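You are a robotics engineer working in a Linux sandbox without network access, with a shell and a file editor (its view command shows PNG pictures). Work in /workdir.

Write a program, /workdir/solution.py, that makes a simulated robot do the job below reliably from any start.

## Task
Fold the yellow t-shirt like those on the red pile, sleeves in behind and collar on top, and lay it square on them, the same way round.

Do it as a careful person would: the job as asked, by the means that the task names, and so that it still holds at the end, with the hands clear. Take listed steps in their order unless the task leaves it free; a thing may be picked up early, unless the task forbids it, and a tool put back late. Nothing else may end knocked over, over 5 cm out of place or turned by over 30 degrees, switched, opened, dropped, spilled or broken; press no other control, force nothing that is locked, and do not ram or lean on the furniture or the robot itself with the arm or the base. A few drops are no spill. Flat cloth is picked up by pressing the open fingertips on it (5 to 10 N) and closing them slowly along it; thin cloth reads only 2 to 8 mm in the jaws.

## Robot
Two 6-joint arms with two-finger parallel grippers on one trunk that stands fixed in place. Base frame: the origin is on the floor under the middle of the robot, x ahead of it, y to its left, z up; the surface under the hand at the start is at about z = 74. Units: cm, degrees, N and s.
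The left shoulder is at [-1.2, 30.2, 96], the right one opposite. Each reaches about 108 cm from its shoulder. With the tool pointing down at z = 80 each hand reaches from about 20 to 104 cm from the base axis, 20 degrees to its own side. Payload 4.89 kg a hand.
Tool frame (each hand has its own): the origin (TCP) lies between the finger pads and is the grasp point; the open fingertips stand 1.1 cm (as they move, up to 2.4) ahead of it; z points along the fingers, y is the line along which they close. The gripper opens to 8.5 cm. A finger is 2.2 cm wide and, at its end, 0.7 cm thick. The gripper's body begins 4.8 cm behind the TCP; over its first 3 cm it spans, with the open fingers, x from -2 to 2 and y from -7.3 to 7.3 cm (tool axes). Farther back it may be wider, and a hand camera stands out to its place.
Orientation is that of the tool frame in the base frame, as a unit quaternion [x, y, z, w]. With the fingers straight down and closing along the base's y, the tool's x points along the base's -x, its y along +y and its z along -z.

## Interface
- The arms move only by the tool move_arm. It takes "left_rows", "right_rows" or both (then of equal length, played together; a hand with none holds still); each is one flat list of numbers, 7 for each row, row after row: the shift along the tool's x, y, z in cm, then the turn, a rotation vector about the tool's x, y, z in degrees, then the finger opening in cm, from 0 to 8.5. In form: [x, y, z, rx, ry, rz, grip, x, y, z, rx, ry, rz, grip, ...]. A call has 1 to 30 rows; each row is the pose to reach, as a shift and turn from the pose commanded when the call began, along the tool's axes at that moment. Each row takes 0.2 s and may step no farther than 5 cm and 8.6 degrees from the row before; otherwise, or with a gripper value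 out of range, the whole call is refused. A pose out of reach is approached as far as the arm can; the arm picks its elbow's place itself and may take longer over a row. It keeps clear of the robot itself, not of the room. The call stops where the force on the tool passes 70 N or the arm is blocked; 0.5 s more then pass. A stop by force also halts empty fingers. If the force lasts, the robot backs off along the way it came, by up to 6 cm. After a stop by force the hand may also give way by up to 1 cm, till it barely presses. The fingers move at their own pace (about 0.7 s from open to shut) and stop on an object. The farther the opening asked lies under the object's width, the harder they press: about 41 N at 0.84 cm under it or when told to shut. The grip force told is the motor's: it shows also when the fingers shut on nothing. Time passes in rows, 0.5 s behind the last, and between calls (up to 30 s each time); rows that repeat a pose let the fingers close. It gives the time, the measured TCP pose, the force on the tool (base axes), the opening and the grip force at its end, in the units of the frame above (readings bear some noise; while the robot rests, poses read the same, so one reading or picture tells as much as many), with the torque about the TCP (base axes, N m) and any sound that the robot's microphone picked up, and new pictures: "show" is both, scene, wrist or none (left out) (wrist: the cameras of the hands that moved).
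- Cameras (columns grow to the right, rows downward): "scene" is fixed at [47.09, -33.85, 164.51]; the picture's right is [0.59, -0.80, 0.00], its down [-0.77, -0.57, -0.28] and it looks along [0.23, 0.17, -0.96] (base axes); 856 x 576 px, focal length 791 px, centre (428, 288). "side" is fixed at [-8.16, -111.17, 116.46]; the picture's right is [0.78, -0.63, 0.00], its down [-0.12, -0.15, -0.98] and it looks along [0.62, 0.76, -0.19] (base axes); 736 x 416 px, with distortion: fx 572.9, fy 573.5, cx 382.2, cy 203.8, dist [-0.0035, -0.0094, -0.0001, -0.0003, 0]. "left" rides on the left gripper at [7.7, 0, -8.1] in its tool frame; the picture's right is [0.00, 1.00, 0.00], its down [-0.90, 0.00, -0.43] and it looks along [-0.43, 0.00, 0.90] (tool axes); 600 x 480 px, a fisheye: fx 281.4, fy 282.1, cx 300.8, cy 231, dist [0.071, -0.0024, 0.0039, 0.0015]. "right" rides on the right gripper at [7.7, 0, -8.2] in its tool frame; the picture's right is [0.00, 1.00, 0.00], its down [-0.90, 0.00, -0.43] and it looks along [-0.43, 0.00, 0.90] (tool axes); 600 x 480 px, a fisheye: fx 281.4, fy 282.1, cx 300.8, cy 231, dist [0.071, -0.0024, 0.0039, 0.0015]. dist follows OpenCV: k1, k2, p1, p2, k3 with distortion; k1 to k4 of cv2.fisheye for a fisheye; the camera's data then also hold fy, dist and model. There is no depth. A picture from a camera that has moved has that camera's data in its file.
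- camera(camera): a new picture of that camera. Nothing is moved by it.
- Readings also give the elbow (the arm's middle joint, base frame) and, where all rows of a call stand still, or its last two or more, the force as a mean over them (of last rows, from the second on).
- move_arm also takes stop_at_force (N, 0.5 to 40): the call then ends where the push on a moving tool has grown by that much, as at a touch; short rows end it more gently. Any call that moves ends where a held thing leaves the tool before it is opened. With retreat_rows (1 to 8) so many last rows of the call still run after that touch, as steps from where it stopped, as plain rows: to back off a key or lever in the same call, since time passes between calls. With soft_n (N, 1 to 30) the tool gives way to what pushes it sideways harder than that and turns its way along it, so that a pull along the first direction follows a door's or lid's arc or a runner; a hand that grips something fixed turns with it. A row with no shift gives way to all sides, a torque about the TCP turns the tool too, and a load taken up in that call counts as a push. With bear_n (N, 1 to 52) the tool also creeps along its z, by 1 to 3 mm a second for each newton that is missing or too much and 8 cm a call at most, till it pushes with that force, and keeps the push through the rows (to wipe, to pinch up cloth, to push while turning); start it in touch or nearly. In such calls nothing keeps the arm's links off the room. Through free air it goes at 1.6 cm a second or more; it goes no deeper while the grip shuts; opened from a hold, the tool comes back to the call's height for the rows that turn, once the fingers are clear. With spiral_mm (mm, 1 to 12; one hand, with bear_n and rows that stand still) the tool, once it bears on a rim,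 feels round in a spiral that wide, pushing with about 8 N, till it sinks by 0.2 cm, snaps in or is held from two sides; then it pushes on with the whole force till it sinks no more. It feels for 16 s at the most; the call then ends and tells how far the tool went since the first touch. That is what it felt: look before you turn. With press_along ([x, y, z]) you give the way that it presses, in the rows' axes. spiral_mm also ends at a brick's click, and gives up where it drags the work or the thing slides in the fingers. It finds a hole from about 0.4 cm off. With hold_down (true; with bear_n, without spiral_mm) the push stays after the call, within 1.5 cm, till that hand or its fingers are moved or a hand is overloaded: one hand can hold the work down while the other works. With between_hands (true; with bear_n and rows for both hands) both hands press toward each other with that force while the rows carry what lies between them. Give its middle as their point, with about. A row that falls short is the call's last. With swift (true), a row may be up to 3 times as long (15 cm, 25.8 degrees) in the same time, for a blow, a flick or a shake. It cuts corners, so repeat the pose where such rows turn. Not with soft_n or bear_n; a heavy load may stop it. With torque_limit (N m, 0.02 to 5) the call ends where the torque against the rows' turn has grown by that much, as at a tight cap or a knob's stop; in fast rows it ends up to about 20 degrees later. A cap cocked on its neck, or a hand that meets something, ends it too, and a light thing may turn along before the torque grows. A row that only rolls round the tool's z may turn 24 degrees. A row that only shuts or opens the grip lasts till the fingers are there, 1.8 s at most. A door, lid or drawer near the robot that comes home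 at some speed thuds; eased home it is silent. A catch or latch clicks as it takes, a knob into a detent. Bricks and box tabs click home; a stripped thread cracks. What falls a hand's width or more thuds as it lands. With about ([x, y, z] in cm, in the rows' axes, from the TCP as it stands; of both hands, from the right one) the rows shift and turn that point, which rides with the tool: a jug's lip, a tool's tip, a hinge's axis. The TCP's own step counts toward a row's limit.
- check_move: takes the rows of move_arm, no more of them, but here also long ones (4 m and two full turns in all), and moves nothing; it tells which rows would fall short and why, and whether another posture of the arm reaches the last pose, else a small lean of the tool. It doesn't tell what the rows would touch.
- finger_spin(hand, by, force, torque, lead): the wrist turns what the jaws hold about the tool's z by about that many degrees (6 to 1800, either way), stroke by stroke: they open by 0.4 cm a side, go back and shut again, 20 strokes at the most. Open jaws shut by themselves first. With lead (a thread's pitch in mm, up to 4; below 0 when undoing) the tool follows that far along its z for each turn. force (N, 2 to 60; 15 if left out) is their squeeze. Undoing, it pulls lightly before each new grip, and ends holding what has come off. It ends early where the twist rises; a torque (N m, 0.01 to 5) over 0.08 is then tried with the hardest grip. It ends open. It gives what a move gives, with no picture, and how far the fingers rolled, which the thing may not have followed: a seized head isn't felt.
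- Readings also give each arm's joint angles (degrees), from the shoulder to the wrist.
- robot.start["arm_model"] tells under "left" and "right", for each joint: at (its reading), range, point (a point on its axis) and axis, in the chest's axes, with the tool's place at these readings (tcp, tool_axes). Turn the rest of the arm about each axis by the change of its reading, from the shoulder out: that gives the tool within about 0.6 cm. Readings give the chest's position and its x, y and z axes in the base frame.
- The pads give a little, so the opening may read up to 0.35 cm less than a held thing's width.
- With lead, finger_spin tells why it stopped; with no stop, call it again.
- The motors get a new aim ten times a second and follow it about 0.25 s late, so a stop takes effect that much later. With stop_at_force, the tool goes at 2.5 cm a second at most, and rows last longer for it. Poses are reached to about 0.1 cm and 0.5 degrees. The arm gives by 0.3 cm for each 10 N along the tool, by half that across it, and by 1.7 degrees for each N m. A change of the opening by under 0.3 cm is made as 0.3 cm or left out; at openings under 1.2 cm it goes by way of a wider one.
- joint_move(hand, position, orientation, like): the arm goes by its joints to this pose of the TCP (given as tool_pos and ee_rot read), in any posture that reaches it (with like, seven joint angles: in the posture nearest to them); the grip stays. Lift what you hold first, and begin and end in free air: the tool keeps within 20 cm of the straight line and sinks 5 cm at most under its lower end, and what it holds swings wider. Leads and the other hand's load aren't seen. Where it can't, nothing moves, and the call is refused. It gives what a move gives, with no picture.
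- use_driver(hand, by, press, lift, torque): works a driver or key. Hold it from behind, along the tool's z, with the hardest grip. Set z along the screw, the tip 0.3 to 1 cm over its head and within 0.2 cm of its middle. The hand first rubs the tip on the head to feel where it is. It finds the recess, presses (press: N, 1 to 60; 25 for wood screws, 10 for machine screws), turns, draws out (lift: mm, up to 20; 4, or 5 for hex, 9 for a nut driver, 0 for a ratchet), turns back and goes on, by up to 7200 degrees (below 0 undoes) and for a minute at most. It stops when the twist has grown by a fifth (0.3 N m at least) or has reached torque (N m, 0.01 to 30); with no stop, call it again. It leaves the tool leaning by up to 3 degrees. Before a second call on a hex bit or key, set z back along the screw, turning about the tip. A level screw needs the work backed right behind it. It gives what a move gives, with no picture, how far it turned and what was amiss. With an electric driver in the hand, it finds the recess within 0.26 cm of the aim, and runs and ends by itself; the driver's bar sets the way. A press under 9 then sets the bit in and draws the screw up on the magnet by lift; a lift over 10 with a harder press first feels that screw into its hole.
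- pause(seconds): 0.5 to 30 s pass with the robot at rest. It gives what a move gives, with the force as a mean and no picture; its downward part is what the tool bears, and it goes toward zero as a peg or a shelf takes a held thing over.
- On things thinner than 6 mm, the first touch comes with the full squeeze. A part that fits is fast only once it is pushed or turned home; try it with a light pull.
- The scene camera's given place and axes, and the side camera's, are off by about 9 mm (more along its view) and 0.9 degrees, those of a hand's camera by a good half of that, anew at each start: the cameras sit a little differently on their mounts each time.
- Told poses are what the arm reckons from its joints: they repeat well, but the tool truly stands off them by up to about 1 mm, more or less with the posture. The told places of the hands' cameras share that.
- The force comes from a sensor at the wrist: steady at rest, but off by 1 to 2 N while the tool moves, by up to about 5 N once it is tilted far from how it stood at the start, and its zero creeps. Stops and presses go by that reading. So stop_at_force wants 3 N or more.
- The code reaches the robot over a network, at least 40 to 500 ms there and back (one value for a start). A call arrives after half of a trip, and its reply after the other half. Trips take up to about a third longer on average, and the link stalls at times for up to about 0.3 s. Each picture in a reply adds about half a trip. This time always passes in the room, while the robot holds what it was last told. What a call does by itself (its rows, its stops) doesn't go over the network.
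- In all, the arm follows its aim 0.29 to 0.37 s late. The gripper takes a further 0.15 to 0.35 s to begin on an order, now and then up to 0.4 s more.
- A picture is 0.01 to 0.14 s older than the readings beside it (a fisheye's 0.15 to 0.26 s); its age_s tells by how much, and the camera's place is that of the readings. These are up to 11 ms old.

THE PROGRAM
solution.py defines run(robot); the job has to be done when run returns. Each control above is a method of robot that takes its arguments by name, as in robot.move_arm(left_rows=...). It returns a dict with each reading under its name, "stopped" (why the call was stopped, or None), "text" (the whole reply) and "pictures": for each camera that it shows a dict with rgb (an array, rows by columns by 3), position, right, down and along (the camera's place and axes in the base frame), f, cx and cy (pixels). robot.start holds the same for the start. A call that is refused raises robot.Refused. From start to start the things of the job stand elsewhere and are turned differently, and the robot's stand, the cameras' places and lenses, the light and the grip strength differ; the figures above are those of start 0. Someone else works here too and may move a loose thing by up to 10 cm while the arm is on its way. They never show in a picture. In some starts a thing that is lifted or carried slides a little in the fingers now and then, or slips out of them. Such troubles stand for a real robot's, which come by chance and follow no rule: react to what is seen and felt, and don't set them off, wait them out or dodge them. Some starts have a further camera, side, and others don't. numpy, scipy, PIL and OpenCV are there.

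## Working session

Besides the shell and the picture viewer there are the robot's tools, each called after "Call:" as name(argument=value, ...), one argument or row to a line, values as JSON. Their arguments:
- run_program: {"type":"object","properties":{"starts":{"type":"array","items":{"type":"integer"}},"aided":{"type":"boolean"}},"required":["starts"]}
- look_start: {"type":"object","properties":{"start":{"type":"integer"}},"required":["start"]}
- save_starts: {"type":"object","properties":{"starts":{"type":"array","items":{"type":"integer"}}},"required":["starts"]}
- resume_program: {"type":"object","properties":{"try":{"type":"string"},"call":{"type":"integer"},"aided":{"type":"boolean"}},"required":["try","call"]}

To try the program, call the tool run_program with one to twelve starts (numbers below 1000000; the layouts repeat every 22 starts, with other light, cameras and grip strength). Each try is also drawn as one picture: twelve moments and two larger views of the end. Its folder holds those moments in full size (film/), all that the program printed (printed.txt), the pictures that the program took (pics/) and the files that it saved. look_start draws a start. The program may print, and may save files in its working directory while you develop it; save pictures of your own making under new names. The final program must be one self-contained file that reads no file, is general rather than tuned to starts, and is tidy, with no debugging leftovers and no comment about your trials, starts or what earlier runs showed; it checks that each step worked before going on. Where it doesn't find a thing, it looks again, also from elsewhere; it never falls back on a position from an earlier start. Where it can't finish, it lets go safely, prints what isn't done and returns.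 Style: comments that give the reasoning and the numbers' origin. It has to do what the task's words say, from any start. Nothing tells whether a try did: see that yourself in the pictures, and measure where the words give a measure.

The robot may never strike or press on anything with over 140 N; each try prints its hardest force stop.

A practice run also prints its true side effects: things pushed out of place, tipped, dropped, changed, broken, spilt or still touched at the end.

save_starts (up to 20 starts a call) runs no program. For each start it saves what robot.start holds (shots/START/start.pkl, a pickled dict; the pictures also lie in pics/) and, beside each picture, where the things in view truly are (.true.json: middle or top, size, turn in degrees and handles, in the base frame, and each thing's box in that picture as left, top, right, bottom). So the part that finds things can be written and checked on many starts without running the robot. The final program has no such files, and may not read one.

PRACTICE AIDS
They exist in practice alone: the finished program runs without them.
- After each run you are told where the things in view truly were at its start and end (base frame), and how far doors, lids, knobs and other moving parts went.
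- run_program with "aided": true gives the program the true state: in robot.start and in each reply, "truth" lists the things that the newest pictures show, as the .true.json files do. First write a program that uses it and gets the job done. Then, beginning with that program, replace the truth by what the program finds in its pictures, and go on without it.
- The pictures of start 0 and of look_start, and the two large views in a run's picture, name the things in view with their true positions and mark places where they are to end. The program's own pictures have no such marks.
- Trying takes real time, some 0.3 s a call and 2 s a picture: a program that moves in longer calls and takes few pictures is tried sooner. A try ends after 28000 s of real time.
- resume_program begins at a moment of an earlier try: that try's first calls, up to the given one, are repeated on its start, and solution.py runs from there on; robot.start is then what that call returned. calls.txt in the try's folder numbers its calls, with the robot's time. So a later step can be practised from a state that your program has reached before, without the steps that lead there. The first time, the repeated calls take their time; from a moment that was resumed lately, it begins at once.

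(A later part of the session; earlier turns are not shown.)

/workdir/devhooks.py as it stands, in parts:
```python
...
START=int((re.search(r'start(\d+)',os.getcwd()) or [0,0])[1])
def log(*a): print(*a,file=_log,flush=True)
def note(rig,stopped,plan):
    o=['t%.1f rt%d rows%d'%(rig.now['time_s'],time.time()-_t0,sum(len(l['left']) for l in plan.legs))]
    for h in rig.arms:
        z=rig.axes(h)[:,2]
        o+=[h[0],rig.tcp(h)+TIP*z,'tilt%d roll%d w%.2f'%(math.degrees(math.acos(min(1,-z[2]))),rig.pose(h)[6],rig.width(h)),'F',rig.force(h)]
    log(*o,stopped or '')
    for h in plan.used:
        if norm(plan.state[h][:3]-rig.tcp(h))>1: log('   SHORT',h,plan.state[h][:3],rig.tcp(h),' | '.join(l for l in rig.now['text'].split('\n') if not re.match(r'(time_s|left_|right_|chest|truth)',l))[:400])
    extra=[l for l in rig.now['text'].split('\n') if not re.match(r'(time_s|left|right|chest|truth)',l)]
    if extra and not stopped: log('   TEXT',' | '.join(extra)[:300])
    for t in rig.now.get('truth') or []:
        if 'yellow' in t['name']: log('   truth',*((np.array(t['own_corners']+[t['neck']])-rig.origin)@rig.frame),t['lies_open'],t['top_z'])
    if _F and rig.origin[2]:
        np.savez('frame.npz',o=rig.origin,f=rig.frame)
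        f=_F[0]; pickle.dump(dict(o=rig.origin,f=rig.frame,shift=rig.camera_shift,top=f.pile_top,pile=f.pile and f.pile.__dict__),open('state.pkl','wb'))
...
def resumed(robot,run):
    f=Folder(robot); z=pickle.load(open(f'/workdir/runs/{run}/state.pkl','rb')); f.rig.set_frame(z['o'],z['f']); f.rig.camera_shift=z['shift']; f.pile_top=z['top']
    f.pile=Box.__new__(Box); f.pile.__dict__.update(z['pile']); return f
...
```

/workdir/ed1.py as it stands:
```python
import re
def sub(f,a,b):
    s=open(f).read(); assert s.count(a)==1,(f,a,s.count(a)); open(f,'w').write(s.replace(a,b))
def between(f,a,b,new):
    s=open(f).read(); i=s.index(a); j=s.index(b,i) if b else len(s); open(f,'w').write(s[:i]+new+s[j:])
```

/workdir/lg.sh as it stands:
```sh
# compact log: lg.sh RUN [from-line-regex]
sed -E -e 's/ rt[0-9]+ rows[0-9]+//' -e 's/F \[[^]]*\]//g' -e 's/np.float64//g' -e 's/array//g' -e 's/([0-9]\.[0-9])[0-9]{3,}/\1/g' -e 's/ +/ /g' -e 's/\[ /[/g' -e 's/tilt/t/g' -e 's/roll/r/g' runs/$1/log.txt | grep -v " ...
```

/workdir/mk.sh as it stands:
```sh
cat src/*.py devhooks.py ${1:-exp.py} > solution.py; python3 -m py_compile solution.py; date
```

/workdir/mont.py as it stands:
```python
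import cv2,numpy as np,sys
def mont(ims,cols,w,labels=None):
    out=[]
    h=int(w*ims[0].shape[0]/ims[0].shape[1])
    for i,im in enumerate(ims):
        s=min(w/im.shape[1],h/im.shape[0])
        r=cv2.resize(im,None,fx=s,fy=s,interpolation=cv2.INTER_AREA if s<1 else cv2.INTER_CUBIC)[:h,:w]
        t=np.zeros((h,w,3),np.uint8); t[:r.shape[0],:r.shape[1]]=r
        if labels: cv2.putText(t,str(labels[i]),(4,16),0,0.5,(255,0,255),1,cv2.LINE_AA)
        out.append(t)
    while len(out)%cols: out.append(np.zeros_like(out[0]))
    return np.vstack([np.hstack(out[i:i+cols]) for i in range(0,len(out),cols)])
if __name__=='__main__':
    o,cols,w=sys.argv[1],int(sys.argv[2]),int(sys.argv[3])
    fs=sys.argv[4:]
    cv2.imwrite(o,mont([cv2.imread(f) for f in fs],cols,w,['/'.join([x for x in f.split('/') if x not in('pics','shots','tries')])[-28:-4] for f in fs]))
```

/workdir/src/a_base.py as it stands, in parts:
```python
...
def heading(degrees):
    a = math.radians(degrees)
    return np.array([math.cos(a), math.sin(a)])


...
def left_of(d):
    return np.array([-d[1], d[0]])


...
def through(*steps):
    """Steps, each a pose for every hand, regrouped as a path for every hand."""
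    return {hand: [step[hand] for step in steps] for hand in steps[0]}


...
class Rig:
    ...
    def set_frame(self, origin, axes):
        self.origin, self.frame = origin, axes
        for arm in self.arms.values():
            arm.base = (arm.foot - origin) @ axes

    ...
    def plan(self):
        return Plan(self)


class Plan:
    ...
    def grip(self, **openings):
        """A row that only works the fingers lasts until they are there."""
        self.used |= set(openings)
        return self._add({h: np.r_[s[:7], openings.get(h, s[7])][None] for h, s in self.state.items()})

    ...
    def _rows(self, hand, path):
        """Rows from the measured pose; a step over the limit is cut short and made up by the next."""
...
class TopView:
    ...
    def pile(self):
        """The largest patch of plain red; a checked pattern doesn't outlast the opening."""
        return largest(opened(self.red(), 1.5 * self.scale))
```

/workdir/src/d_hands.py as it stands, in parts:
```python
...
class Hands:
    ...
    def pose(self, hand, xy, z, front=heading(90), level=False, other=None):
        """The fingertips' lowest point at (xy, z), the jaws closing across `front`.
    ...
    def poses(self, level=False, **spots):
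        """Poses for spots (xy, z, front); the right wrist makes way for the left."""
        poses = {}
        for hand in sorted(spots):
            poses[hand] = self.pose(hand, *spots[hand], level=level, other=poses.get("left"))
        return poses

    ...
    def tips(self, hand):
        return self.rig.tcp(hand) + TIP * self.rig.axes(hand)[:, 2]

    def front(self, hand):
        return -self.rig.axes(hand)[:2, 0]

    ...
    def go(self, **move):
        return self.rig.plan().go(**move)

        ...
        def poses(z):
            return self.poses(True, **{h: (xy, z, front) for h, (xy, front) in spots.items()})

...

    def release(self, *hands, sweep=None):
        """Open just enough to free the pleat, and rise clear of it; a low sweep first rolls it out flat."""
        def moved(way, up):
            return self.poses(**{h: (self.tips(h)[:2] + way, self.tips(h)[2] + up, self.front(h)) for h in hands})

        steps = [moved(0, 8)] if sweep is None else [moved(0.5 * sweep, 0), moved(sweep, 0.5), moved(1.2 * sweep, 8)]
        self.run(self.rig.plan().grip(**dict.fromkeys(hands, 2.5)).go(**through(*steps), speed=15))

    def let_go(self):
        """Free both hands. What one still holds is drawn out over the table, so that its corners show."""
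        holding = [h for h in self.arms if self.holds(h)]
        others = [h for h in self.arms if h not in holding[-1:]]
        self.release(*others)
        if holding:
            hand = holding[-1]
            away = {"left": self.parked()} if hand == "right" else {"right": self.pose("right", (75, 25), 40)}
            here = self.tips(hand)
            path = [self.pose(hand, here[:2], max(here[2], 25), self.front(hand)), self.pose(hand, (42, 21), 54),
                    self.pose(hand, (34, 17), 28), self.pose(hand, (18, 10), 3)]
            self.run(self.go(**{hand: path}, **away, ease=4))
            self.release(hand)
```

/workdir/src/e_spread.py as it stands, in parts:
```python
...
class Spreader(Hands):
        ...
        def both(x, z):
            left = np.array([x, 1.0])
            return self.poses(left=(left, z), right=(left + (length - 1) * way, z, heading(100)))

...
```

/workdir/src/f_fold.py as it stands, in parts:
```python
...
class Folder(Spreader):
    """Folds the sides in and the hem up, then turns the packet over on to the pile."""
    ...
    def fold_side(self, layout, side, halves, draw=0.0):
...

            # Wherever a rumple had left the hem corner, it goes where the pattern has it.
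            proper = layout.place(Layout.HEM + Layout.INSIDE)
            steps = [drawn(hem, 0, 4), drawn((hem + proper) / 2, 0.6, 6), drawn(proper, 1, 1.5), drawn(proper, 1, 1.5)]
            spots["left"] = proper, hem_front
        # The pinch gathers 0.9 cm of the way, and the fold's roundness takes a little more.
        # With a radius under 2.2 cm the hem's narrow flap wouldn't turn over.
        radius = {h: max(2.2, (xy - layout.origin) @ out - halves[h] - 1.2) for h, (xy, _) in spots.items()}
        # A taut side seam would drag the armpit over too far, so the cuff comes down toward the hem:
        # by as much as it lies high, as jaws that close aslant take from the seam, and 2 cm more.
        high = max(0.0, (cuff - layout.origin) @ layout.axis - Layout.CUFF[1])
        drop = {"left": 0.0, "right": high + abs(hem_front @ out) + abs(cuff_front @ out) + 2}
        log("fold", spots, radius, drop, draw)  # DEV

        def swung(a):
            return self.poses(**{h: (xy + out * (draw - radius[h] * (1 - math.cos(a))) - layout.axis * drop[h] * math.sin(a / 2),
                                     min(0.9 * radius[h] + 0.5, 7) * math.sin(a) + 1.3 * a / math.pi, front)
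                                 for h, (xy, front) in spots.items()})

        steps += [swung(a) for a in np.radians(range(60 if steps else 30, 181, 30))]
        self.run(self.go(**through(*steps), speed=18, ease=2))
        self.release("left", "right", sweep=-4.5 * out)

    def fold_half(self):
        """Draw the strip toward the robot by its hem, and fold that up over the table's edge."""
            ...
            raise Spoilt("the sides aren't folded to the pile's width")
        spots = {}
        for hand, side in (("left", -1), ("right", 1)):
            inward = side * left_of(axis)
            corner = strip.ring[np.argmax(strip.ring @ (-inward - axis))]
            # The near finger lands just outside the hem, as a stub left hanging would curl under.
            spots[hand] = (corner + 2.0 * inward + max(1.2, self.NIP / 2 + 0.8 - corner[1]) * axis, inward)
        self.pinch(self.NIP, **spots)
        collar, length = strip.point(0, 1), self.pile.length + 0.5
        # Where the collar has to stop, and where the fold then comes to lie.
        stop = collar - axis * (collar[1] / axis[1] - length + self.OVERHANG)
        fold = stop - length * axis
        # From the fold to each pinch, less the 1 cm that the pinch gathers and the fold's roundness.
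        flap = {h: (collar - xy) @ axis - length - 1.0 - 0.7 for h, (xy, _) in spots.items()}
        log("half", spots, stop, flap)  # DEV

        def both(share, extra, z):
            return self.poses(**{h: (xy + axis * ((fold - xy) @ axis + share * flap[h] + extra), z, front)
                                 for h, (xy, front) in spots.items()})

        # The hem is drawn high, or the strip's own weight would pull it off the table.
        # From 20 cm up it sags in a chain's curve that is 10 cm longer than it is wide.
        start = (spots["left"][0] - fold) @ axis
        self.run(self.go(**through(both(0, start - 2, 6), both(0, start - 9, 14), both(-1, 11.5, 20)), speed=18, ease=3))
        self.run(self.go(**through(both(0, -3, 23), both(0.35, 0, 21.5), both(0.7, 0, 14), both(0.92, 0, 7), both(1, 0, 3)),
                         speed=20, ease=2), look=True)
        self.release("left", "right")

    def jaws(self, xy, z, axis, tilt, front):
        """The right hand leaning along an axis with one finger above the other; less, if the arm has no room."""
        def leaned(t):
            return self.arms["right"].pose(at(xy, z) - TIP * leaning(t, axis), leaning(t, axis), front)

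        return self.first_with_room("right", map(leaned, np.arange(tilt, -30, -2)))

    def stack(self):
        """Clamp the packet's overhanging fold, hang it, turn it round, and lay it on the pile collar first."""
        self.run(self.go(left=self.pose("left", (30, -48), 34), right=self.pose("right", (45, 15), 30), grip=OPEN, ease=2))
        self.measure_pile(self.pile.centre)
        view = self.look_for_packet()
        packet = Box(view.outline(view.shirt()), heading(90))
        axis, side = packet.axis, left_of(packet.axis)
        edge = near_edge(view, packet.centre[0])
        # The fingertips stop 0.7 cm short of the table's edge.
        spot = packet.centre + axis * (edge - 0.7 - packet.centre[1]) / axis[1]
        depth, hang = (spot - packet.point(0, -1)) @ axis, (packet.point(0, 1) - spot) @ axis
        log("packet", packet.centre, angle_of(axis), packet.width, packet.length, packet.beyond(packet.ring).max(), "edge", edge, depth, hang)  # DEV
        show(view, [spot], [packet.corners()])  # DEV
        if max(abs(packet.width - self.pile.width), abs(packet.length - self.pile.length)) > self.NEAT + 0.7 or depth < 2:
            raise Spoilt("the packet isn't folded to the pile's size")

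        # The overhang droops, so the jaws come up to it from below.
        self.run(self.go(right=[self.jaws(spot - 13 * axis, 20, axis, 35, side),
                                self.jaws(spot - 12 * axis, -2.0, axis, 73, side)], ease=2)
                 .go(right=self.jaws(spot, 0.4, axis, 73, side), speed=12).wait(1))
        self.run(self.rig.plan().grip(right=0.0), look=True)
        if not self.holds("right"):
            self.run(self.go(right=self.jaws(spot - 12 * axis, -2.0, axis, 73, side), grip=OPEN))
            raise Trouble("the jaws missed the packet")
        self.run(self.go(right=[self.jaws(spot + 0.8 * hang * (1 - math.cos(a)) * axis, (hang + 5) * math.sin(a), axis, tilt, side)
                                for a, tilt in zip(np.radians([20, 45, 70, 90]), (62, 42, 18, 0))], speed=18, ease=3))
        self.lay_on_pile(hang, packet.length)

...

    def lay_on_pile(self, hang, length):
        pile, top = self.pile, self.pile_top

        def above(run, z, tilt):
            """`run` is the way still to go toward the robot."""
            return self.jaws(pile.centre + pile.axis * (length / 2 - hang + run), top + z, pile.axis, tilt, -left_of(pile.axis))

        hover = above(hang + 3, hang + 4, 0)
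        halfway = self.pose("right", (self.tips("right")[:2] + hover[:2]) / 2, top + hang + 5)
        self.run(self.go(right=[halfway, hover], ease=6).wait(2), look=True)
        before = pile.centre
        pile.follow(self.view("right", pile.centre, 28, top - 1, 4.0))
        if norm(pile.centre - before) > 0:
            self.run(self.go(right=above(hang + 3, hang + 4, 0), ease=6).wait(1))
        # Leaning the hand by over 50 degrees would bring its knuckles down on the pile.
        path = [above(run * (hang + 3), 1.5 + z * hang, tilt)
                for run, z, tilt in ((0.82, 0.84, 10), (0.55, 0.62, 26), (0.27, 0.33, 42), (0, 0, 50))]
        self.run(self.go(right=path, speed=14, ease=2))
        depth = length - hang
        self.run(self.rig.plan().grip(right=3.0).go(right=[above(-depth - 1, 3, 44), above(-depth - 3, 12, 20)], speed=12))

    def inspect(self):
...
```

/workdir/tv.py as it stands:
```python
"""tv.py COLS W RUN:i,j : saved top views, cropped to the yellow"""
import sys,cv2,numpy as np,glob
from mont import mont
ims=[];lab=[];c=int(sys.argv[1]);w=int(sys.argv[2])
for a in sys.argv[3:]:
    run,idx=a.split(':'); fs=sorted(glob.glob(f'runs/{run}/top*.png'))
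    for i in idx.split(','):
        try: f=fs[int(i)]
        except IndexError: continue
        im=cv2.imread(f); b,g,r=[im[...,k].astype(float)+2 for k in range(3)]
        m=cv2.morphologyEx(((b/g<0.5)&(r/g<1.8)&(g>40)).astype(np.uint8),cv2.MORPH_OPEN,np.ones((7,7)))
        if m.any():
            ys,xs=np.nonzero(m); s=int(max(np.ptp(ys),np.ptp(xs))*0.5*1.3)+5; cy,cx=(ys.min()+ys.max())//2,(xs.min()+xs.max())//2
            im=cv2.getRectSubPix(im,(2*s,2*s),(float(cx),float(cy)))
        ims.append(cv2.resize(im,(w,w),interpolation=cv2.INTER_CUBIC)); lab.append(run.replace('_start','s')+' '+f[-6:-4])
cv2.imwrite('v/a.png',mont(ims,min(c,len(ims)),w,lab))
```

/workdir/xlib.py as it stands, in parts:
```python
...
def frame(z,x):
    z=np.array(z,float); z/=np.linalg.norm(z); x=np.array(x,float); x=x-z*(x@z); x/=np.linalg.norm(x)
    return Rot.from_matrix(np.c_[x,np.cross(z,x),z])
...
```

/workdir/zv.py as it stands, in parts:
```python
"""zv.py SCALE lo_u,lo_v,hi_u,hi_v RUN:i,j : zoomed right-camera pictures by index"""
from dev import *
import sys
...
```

```bash
cd /workdir; sh lg.sh 033_start25 200 xx; python3 zv.py 12 5,-3,52,53 033_start25:-2,-1
```

```text
t107.1 l [36. -26. 26.] t0 r-2 w8.52 r [35. 25.9 50.1] t3 r-33 w8.52 
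 truth [40.1 4.1 0.3] [11.4 3.1 1. ] [3. 38. 1.3] [50.5 34.3 0.7] [28.7 48.6 0.3] 0.88 77.2
layout [26. 2.1] 87.5 1.0 {-1: (2.2), 1: (2.7)} {-1: (25.8), 1: (24.8)} False 1589.16
t116.8 l [40.7 6.5 0.3] t0 r-1 w0.40 r [50.7 34.4 0.3] t0 r-21 w0.40 
 truth [40.6 4.3 0.2] [11.9 3.1 1. ] [3.1 38. 1.3] [50.8 34.3 0.1] [28.9 48.6 0.4] 0.88 77.0
fold {'left': (([40.8, 3.2]), ([0., 1.])), 'right': (([50.8, 34.1]), ([0., 1.]))} {'left': (4.5), 'right': (11.6)} {'left': 0.0, 'right': (2.0)} 8.0
t121.2 l [39.8 3.2 0.9] t0 r-2 w0.36 r [35.5 32.7 0.8] t0 r-33 w0.40 
 truth [39.7 1. 0.8] [19.1 2. 1. ] [11.1 36.8 1.2] [35.5 32.7 0.6] [36.7 47.4 0.3] 0.7 77.8
t123.8 l [34.4 3.4 8.7] t0 r-5 w2.48 r [30.1 32.9 8.6] t0 r-37 w2.48 
 truth [35.6 1.8 2. ] [19.1 2. 1. ] [11.1 36.8 1.2] [30.7 34.3 1.3] [36.7 47.5 0.3] 0.69 77.2
t127.1 l [36. -25.9 26.1] t0 r-2 w8.52 r [35.1 26.1 50.1] t3 r-33 w8.52 
 truth [35.6 1.8 2. ] [19.1 2. 1. ] [11.1 36.8 1.2] [30.7 34.3 1.3] [36.7 47.5 0.3] 0.69 77.2
layout [33.8 0.9] 86.9 {-1: (1.2)} {-1: (25.8)} {'left': (7.0), 'right': (9.1)} {'left': (9.0), 'right': (10.5)}
t137.0 l [19.5 3.6 0.3] t0 r-16 w0.44 r [11.3 36.3 0.4] t15 r-48 w0.28 
 truth [36.3 1.3 1.9] [19.4 2.3 1.6] [11.4 37.3 0.3] [30.6 34.3 1.3] [36.3 47.2 0.3] 0.69 77.1
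fold {'left': (([19.5, 3.5]), ([0.1, 1. ])), 'right': (([11.2, 36.2]), ([0.1, 1. ]))} {'left': (2.9), 'right': (12.0)} {'left': 0.0, 'right': (2.0)} 0.0
t140.4 l [25.3 3.2 0.8] t0 r-11 w0.40 r [35. 32.9 0.8] t0 r-34 w0.28 
 truth [36.4 1.4 1.9] [25.2 1.8 2.2] [35.1 33.9 0.5] [31.2 33.9 1. ] [36.4 47.4 0.3] 0.54 78.4
t144.0 l [30.7 2.8 8.7] t0 r-8 w2.48 r [40.5 32.6 8.7] t0 r-30 w2.48 
 truth [37.3 1.6 2. ] [28. 1.2 2.6] [37.3 33.9 1.1] [32.2 33.9 1. ] [36.9 47.5 0.3] 0.53 77.6
t147.3 l [36. -26. 26.] t0 r-3 w8.48 r [35. 26.1 50.1] t2 r-34 w8.48 
 truth [37.3 1.6 2. ] [28. 1.2 2.6] [37.3 33.9 1.1] [32.2 33.9 1. ] [36.9 47.5 0.3] 0.53 77.6
strip [34.4 24.9] 86.8 21.4 46.0
```

View /workdir/v/a.png

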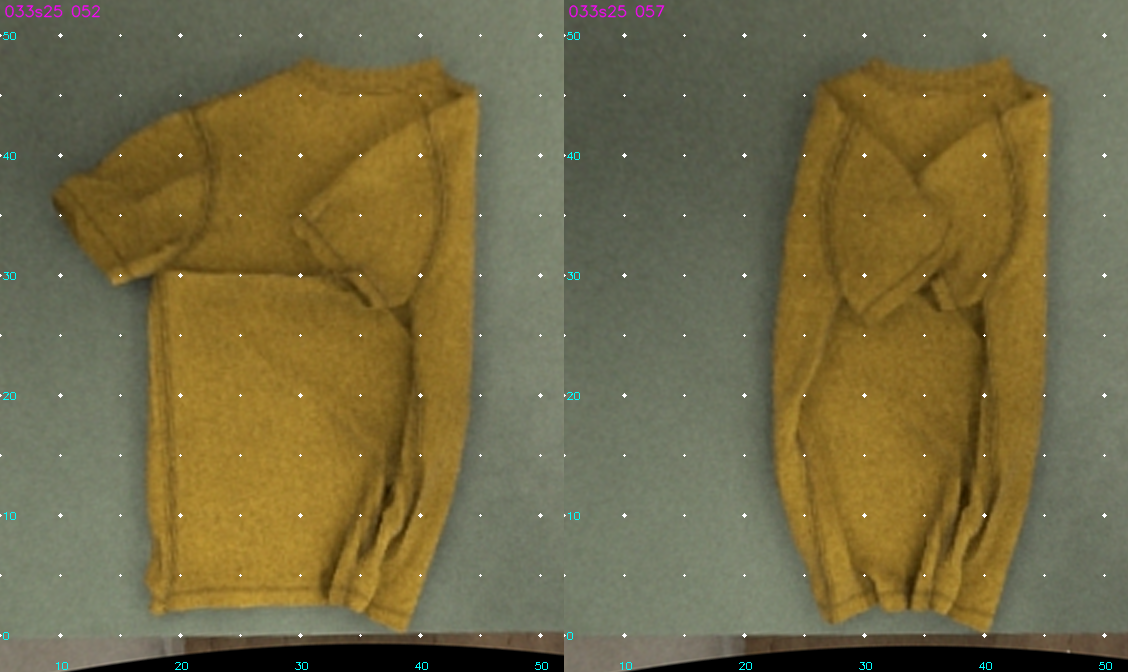

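```bash
cd /workdir; cat > e.py <<'E'
from ed1 import *
B,D,S,F='src/b_shapes.py','src/d_hands.py','src/e_spread.py','src/f_fold.py'
between(D,"    def release(self","    def let_go",'''    def release(self, *hands, sweep=np.zeros(2), **rises):
        """Open just enough to free the pleat, and rise clear of it; a low sweep first rolls it out flat."""
        def moved(share, up):
            return self.poses(**{h: (self.tips(h)[:2] + share * sweep, self.tips(h)[2] + (up or share * rises.get(h, 4.0)),
                                     self.front(h)) for h in hands})

        self.run(self.rig.plan().grip(**dict.fromkeys(hands, 2.5)).go(**through(moved(1, 0), moved(1.2, 8)), speed=15))

''')
sub(F,'sweep=-4.5 * out)','sweep=-4.5 * out, right=1.3)')
sub(F,"self.pile.length + 0.5","self.pile.length + 1.5")
sub(F,"- length - 1.0 - 0.7 for","- length - 2.7 for")
sub(F,"both(-1, 11.5, 20)","both(-1, 6.6, 20)")
sub(F,'''speed=20, ease=2), look=True)
        self.release("left", "right")''','''speed=20, ease=2))
        self.release("left", "right", sweep=3 * axis)''')
sub(F,"pile.axis * (length / 2 - hang + run)","pile.axis * (pile.length / 2 + 0.9 - hang + run)")
sub(F,"        depth = length - hang\n","        depth = pile.length + 2 - hang\n")
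sub(F,"self.lay_on_pile(hang, packet.length)","self.lay_on_pile(hang)")
sub(F,"def lay_on_pile(self, hang, length):","def lay_on_pile(self, hang):")
sub('devhooks.py',"t['lies_open'],t['top_z'])","t['lies_open'],t['top_z'],t.get('size'),t.get('turn_deg',t.get('turn')))")
E
python3 e.py; cat > exp.py <<'E'
TRIES=2
def run(robot):
    f=resumed(robot,f'020_start{START}')
    f.lay_out=f.take_from_heap=None
    try:
        f.fold_half(); f.stack(); f.inspect()
    except Trouble as e: print(e); log(e)
    log(f.rig.now['truth'])
E
sh mk.sh; tail -1 runs/033_start25/calls.txt
```

```text
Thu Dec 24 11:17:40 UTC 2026
36 147.3 s move_arm
```

Call:
resume_program(
  try="033_start25",
  call=36,
  aided=true,
)

```text
start 25: the program ran to its end; ended at 184 s after 9 calls; force stops 0; side effects: none; picture: runs/034_start25/film.png
truly, at the start (base frame, cm): yellow t-shirt middle [76.5, -38.4, 76.6], its own corners (two of the hem, then the upper outer ends) [[70.5, -38.6, 74.6], [74.6, -35.2, 74.2], [76.2, -41.9, 74.1], [81.6, -24.7, 74.7]], the middle of its top edge [81.6, -36.3, 74.2], 20% lying open; folded red t-shirt middle [54.9, -69.7, 77.1], turned -135.0 degrees; folded red t-shirt middle [55.0, -70.9, 75.0], turned -138.0 degrees
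truly, at the end (base frame, cm): yellow t-shirt middle [62.0, -25.9, 75.0], its own corners (two of the hem, then the upper outer ends) [[66.5, -38.2, 75.7], [74.9, -30.4, 76.0], [60.1, -26.9, 74.9], [63.8, -23.5, 74.8]], the middle of its top edge [70.2, -36.5, 74.2], 27% lying open
an arm fell short of its aim
```

```bash
cd /workdir; sh lg.sh 034_start25 1500 xx | sed -e 's/^t\([0-9.]*\) l \[30[^r]*r-[0-9]* w8... /t\1 /' | uniq; python3 tv.py 3 540 034_start25:-4,-1
```

```text
t148.8 l [36. -26. 25.9] t0 r-2 w8.48 r [34.9 26.1 50. ] t3 r-33 w8.48 
 truth [37.3 1.6 2. ] [28. 1.2 2.6] [37.3 33.9 1.1] [32.2 33.9 1. ] [36.9 47.5 0.3] 0.53 77.6 None None
strip [34.3 24.9] 86.8 21.4 46.0 1.2 -3.2
t159.0 l [29.3 2.6 0.5] t0 r-99 w0.36 r [38.6 2.4 0.7] t18 r45 w0.44 
 truth [37.7 2.4 2.2] [28.2 2.7 2.7] [37.3 33.6 1.1] [32.2 33.7 1. ] [36.9 47.2 0.3] 0.52 77.3 None None
half {'left': (([29.3, 2.5]), ([1. , -0.1])), 'right': (([38.7, 2.4]), ([-1. , 0.1]))} [33.9 17.7] {'left': (18.7), 'right': (18.2)}
t162.0 l [28.2 -18.5 19.3] t0 r-102 w0.32 r [37.5 -18.6 19.9] t17 r21 w0.40 
 truth [36.6 -18.5 21.4] [27.1 -18.4 21.5] [35.8 4.2 1.1] [30.7 4.2 1. ] [35.4 18. 0.3] 0.45 96.1 None None
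t165.8 l [29.7 12.5 3.3] t11 r-98 w0.32 r [39. 11.5 3.3] t18 r53 w0.40 
 truth [38.1 11.5 4.8] [28.5 12.1 5.5] [35.8 4. 1. ] [30.7 4.2 0.9] [35.4 18. 0.3] 0.27 80.6 None None
t168.2 l [29.9 16. 11.7] t20 r-98 w2.52 r [39.2 15. 11.6] t12 r54 w2.48 
 truth [39.2 16.6 1.8] [27.7 17. 2.1] [35.8 4. 1. ] [30.7 4.2 0.9] [35.4 18. 0.3] 0.27 80.3 None None
t172.5 r [44.9 15. 30. ] t0 r-31 w8.52 
 truth [39.2 16.6 1.8] [27.7 17. 2.1] [35.8 4. 1. ] [30.7 4.2 0.9] [35.4 18. 0.3] 0.27 80.3 None None
t175.3 r [69.9 36.5 28. ] t0 r-1 w8.52 
 truth [39.2 16.6 1.8] [27.7 17. 2.1] [35.8 4. 1. ] [30.7 4.2 0.9] [35.4 18. 0.3] 0.27 80.3 None None
pile 4.0 [69.8 30.7] 90.0 20.1 22.7
t179.1 r [25.9 10. 35.8] t0 r-49 w8.52 
 truth [39.2 16.6 1.8] [27.7 17. 2.1] [35.8 4. 1. ] [30.7 4.2 0.9] [35.4 18. 0.3] 0.27 80.3 None None
packet [33.7 7.3] 80.9 20.7 22.7 1.0 edge -0.1 3.0 19.6
t183.9 r [30.6 -12.7 1.2] t67 r-26 w8.48 
 SHORT right [32. -3.2 1.1] [30.3 -14.9 2.2] right hand out of reach, approached as far as the arm can: row 19 (row 19: the arm would meet the robot's body; short by 1.6 cm and 3.0 degrees) | right joints allow a turn about the tool's z of: [0.0, -100.0]
 truth [39.2 16.6 1.8] [27.7 17. 2.1] [35.8 4. 1. ] [30.7 4.2 0.9] [35.4 18. 0.3] 0.27 80.3 None None
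an arm fell short of its aim
[{'name': 'yellow t-shirt', 'centre': [62.0, -25.9, 75.0], 'corners': [[65.4, -11.3, 72.8], [48.8, -25.4, 74.5], [63.0, -41.0, 75.5], [75.7, -28.3, 75.9]], 'top_z': 80.3, 'own_corners': [[66.5, -38.2, 75.7], [74.9, -30.4, 76.0], [60.1, -26.9, 74.9], [63.8, -23.5, 74.8]], 'lies_open': 0.27, 'neck': [70.2, -36.5, 74.2]}]
```

View /workdir/v/a.png

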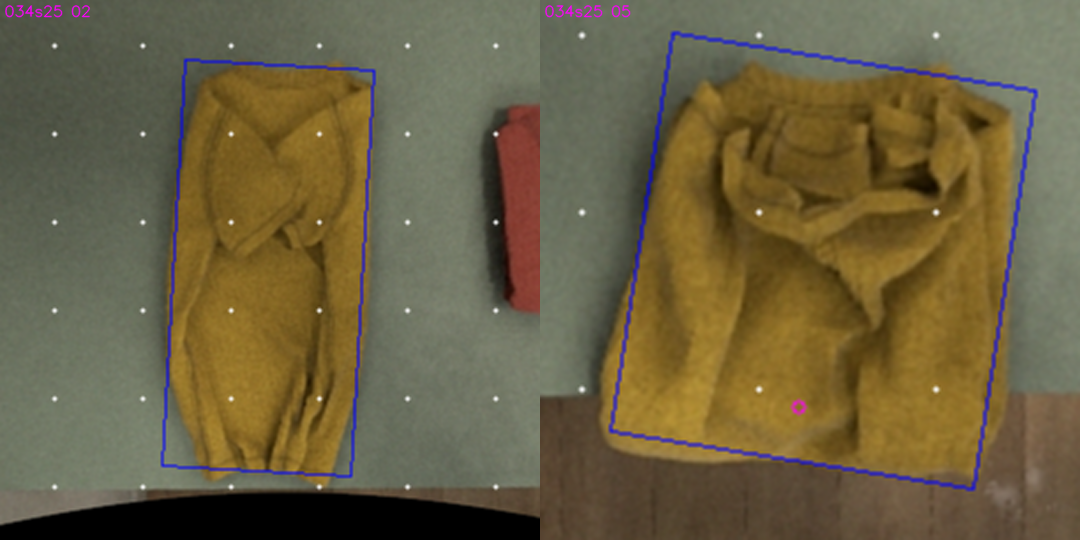

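```bash
cd /workdir; cat > e.py <<'E'
from ed1 import *
B,D,S,F='src/b_shapes.py','src/d_hands.py','src/e_spread.py','src/f_fold.py'
between(F,"        # A taut side seam would drag","        log(\"fold\"",'''        # A taut side seam would drag the armpit over too far, and a slack one would leave the waist wide.
        # It lies right with the pinches 33 cm apart, less what jaws that close aslant have gathered from it.
        apart = (cuff - spots["left"][0]) @ layout.axis + abs(hem_front @ out) + abs(cuff_front @ out)
        drop = {"left": 0.0, "right": np.clip(apart - 33, -1, 5)}
''')
sub('devhooks.py',"t['lies_open'],t['top_z'],t.get('size'),t.get('turn_deg',t.get('turn')))","t['lies_open'],t['top_z'])")
E
python3 e.py; cat > exp.py <<'E'
TRIES=2
def run(robot):
    f=Folder(robot); z=np.load(f'/workdir/runs/006_start{START}/frame.npz'); f.rig.set_frame(z['o'],z['f'])
    f.run(f.go(left=f.pose("left", (30, -48), 34), right=f.pose("right", (45, 15), 30), ease=2))
    f.run(f.go(right=f.jaws(np.array([30,-8.]),20,heading(90),35,heading(180))))
    for u in (26,31,36):
        for back in (12,8.5):
            o=[]
            for a in (78,84,90,96,102,110,120):
                axis=heading(a); side=left_of(axis); spot=np.array([u,-0.7])
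                p=f.go(right=[f.jaws(spot-back*axis,12,axis,45,side),f.jaws(spot - back * axis, -2.0, axis, 73, side),f.jaws(spot, 0.4, axis, 73, side)],speed=30)
                rows=f.rig._rows('right',np.vstack([l['right'] for l in p.legs]))
                if len(rows)>210: o.append(f'{a}:long'); continue
                r=robot.check_move(right_rows=rows); t=r['text']
                o.append(f'{a}:'+('ok' if 'short' not in t or 'no row' in t.lower() else re.sub(r'\s+',' ',t)[:0]+','.join(set(re.findall(r"meet (?:the )?(\S+ ?\w*)",t)))+'X'))
            log(u,back,*o)
    log(t)
E
sh mk.sh
```

```text
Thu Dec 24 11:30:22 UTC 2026
```

Call:
run_program(
  starts=[3,9,2,5],
  aided=true,
)

```text
start 3: the program crashed; ended at 6 s after 2 calls; force stops 0; side effects: none; picture: runs/035_start3/film.png
truly, at the start (base frame, cm): yellow t-shirt middle [76.5, -38.4, 76.6], its own corners (two of the hem, then the upper outer ends) [[70.5, -38.6, 74.6], [74.6, -35.2, 74.2], [76.2, -41.9, 74.1], [81.6, -24.7, 74.7]], the middle of its top edge [81.6, -36.3, 74.2], 20% lying open; folded red t-shirt middle [54.9, -69.7, 77.1], turned -135.0 degrees; folded red t-shirt middle [55.0, -70.9, 75.0], turned -138.0 degrees
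truly, at the end (base frame, cm): yellow t-shirt middle [76.5, -38.4, 76.6], its own corners (two of the hem, then the upper outer ends) [[70.5, -38.6, 74.6], [74.6, -35.2, 74.2], [76.2, -41.9, 74.1], [81.6, -24.7, 74.7]], the middle of its top edge [81.6, -36.3, 74.2], 20% lying open
Traceback (most recent call last):
  File "solution.py", line 1238, in run
    rows=f.rig._rows('right',np.vstack([l['right'] for l in p.legs]))
         ^^^^^^^^^^^
AttributeError: 'Rig' object has no attribute '_rows'

start 9: the program crashed; ended at 6 s after 2 calls; force stops 0; side effects: none; picture: runs/035_start9/film.png
truly, at the start (base frame, cm): yellow t-shirt middle [84.7, -37.9, 76.6], its own corners (two of the hem, then the upper outer ends) [[80.5, -33.8, 74.6], [85.8, -34.3, 74.2], [82.1, -40.1, 74.1], [98.1, -32.0, 74.7]], the middle of its top edge [89.8, -40.1, 74.2], 20% lying open; folded red t-shirt middle [48.9, -71.4, 77.1], turned -149.0 degrees; folded red t-shirt middle [48.4, -72.9, 75.0], turned -151.0 degrees
truly, at the end (base frame, cm): yellow t-shirt middle [84.7, -37.9, 76.6], its own corners (two of the hem, then the upper outer ends) [[80.5, -33.8, 74.6], [85.8, -34.3, 74.2], [82.1, -40.1, 74.1], [98.1, -32.0, 74.7]], the middle of its top edge [89.8, -40.1, 74.2], 20% lying open
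Traceback (most recent call last):
  File "solution.py", line 1238, in run
    rows=f.rig._rows('right',np.vstack([l['right'] for l in p.legs]))
         ^^^^^^^^^^^
AttributeError: 'Rig' object has no attribute '_rows'

start 2: the program crashed; ended at 6 s after 2 calls; force stops 0; side effects: none; picture: runs/035_start2/film.png
truly, at the start (base frame, cm): yellow t-shirt middle [78.9, -34.7, 76.6], its own corners (two of the hem, then the upper outer ends) [[73.3, -32.7, 74.6], [78.4, -31.0, 74.2], [77.4, -37.9, 74.1], [88.7, -23.9, 74.7]], the middle of its top edge [84.5, -34.6, 74.2], 20% lying open; folded red t-shirt middle [58.4, -67.9, 77.1], turned -150.0 degrees; folded red t-shirt middle [58.0, -69.2, 75.0], turned -153.0 degrees
truly, at the end (base frame, cm): yellow t-shirt middle [78.9, -34.7, 76.6], its own corners (two of the hem, then the upper outer ends) [[73.3, -32.7, 74.6], [78.4, -31.0, 74.2], [77.4, -37.9, 74.1], [88.7, -23.9, 74.7]], the middle of its top edge [84.5, -34.6, 74.2], 20% lying open
Traceback (most recent call last):
  File "solution.py", line 1238, in run
    rows=f.rig._rows('right',np.vstack([l['right'] for l in p.legs]))
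         ^^^^^^^^^^^
AttributeError: 'Rig' object has no attribute '_rows'

start 5: the program crashed; ended at 6 s after 2 calls; force stops 0; side effects: none; picture: runs/035_start5/film.png
truly, at the start (base frame, cm): yellow t-shirt middle [74.9, -36.0, 76.6], its own corners (two of the hem, then the upper outer ends) [[70.5, -32.0, 74.6], [75.9, -32.4, 74.2], [72.3, -38.3, 74.1], [88.1, -29.7, 74.7]], the middle of its top edge [80.1, -38.0, 74.2], 20% lying open; folded red t-shirt middle [45.3, -58.4, 77.1], turned -129.0 degrees; folded red t-shirt middle [46.1, -59.6, 75.0], turned -132.0 degrees
truly, at the end (base frame, cm): yellow t-shirt middle [74.9, -36.0, 76.6], its own corners (two of the hem, then the upper outer ends) [[70.5, -32.0, 74.6], [75.9, -32.4, 74.2], [72.3, -38.3, 74.1], [88.1, -29.7, 74.7]], the middle of its top edge [80.1, -38.0, 74.2], 20% lying open
Traceback (most recent call last):
  File "solution.py", line 1238, in run
    rows=f.rig._rows('right',np.vstack([l['right'] for l in p.legs]))
         ^^^^^^^^^^^
AttributeError: 'Rig' object has no attribute '_rows'
```

```bash
cd /workdir; for s in 3 9 2 5; do sh lg.sh 035_start$s 400 | tail -n +3; done
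```

```text
(no output)
```

```bash
cd /workdir; wc -l src/*.py; cat exp.py; cat mk.sh; cat devhooks.py; cat lg.sh; ls
```

```text
  403 src/a_base.py
  201 src/b_shapes.py
  235 src/d_hands.py
  161 src/e_spread.py
  191 src/f_fold.py
 1191 total
TRIES=2
def run(robot):
    f=Folder(robot); z=np.load(f'/workdir/runs/006_start{START}/frame.npz'); f.rig.set_frame(z['o'],z['f'])
    f.run(f.go(left=f.pose("left", (30, -48), 34), right=f.pose("right", (45, 15), 30), ease=2))
    f.run(f.go(right=f.jaws(np.array([30,-8.]),20,heading(90),35,heading(180))))
    for u in (26,31,36):
        for back in (12,8.5):
            o=[]
            for a in (78,84,90,96,102,110,120):
                axis=heading(a); side=left_of(axis); spot=np.array([u,-0.7])
                p=f.go(right=[f.jaws(spot-back*axis,12,axis,45,side),f.jaws(spot - back * axis, -2.0, axis, 73, side),f.jaws(spot, 0.4, axis, 73, side)],speed=30)
                rows=f.rig._rows('right',np.vstack([l['right'] for l in p.legs]))
                if len(rows)>210: o.append(f'{a}:long'); continue
                r=robot.check_move(right_rows=rows); t=r['text']
                o.append(f'{a}:'+('ok' if 'short' not in t or 'no row' in t.lower() else re.sub(r'\s+',' ',t)[:0]+','.join(set(re.findall(r"meet (?:the )?(\S+ ?\w*)",t)))+'X'))
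            log(u,back,*o)
    log(t)
cat src/*.py devhooks.py ${1:-exp.py} > solution.py; python3 -m py_compile solution.py; date
import os, time, re, pickle
_F=[]; _init=Hands.__init__
def _i(self,robot): _init(self,robot); _F.append(self)
Hands.__init__=_i
_t0=time.time(); _log=open('log.txt','a'); _n=[0]
np.set_printoptions(precision=1,suppress=True,linewidth=200)
START=int((re.search(r'start(\d+)',os.getcwd()) or [0,0])[1])
def log(*a): print(*a,file=_log,flush=True)
def note(rig,stopped,plan):
    o=['t%.1f rt%d rows%d'%(rig.now['time_s'],time.time()-_t0,sum(len(l['left']) for l in plan.legs))]
    for h in rig.arms:
        z=rig.axes(h)[:,2]
        o+=[h[0],rig.tcp(h)+TIP*z,'tilt%d roll%d w%.2f'%(math.degrees(math.acos(min(1,-z[2]))),rig.pose(h)[6],rig.width(h)),'F',rig.force(h)]
    log(*o,stopped or '')
    for h in plan.used:
        if norm(plan.state[h][:3]-rig.tcp(h))>1: log('   SHORT',h,plan.state[h][:3],rig.tcp(h),' | '.join(l for l in rig.now['text'].split('\n') if not re.match(r'(time_s|left_|right_|chest|truth)',l))[:400])
    extra=[l for l in rig.now['text'].split('\n') if not re.match(r'(time_s|left|right|chest|truth)',l)]
    if extra and not stopped: log('   TEXT',' | '.join(extra)[:300])
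    for t in rig.now.get('truth') or []:
        if 'yellow' in t['name']: log('   truth',*((np.array(t['own_corners']+[t['neck']])-rig.origin)@rig.frame),t['lies_open'],t['top_z'])
    if _F and rig.origin[2]:
        np.savez('frame.npz',o=rig.origin,f=rig.frame)
        f=_F[0]; pickle.dump(dict(o=rig.origin,f=rig.frame,shift=rig.camera_shift,top=f.pile_top,pile=f.pile and f.pile.__dict__),open('state.pkl','wb'))
def show(view,marks=(),lines=()):
    im=view.rgb.copy(); im[~view.seen]=im[~view.seen]//2
    for x in range(-10,110,10):
        for y in range(-10,70,10): cv2.circle(im,tuple(view.cells((x,y)).astype(int)),1,(255,255,255),-1)
    for m in marks: cv2.circle(im,tuple(view.cells(m).astype(int)),3,(255,0,255),1)
    for l in lines: cv2.polylines(im,[view.cells(l).astype(np.int32)],True,(0,0,255),1)
    _n[0]+=1; cv2.imwrite('top%02d.png'%_n[0],im[::-1,:,::-1])

def resumed(robot,run):
    f=Folder(robot); z=pickle.load(open(f'/workdir/runs/{run}/state.pkl','rb')); f.rig.set_frame(z['o'],z['f']); f.rig.camera_shift=z['shift']; f.pile_top=z['top']
    f.pile=Box.__new__(Box); f.pile.__dict__.update(z['pile']); return f
RUN=int((re.search(r'/(\d+)_',os.getcwd()) or [0,0])[1])
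# compact log: lg.sh RUN [from-line-regex]
sed -E -e 's/ rt[0-9]+ rows[0-9]+//' -e 's/F \[[^]]*\]//g' -e 's/np.float64//g' -e 's/array//g' -e 's/([0-9]\.[0-9])[0-9]{3,}/\1/g' -e 's/ +/ /g' -e 's/\[ /[/g' -e 's/tilt/t/g' -e 's/roll/r/g' runs/$1/log.txt | grep -v "${3:- truth}" | cut -c1-${2:-170}
__pycache__
dev.py
devhooks.py
e.py
ed1.py
exp.py
exp_survey.py
fake.py
flap.py
fv.py
kin.py
lg.sh
lib.py
mk.sh
mont.py
old
ov.py
pics
runs
rv.py
shots
solution.py
src
start0
t1.py
t10.py
t11.py
t12.py
t13.py
t2.py
t3.py
t4.py
t5.py
t6.py
t7.py
t8.py
t9.py
tv.py
v
xlib.py
zv.py
```

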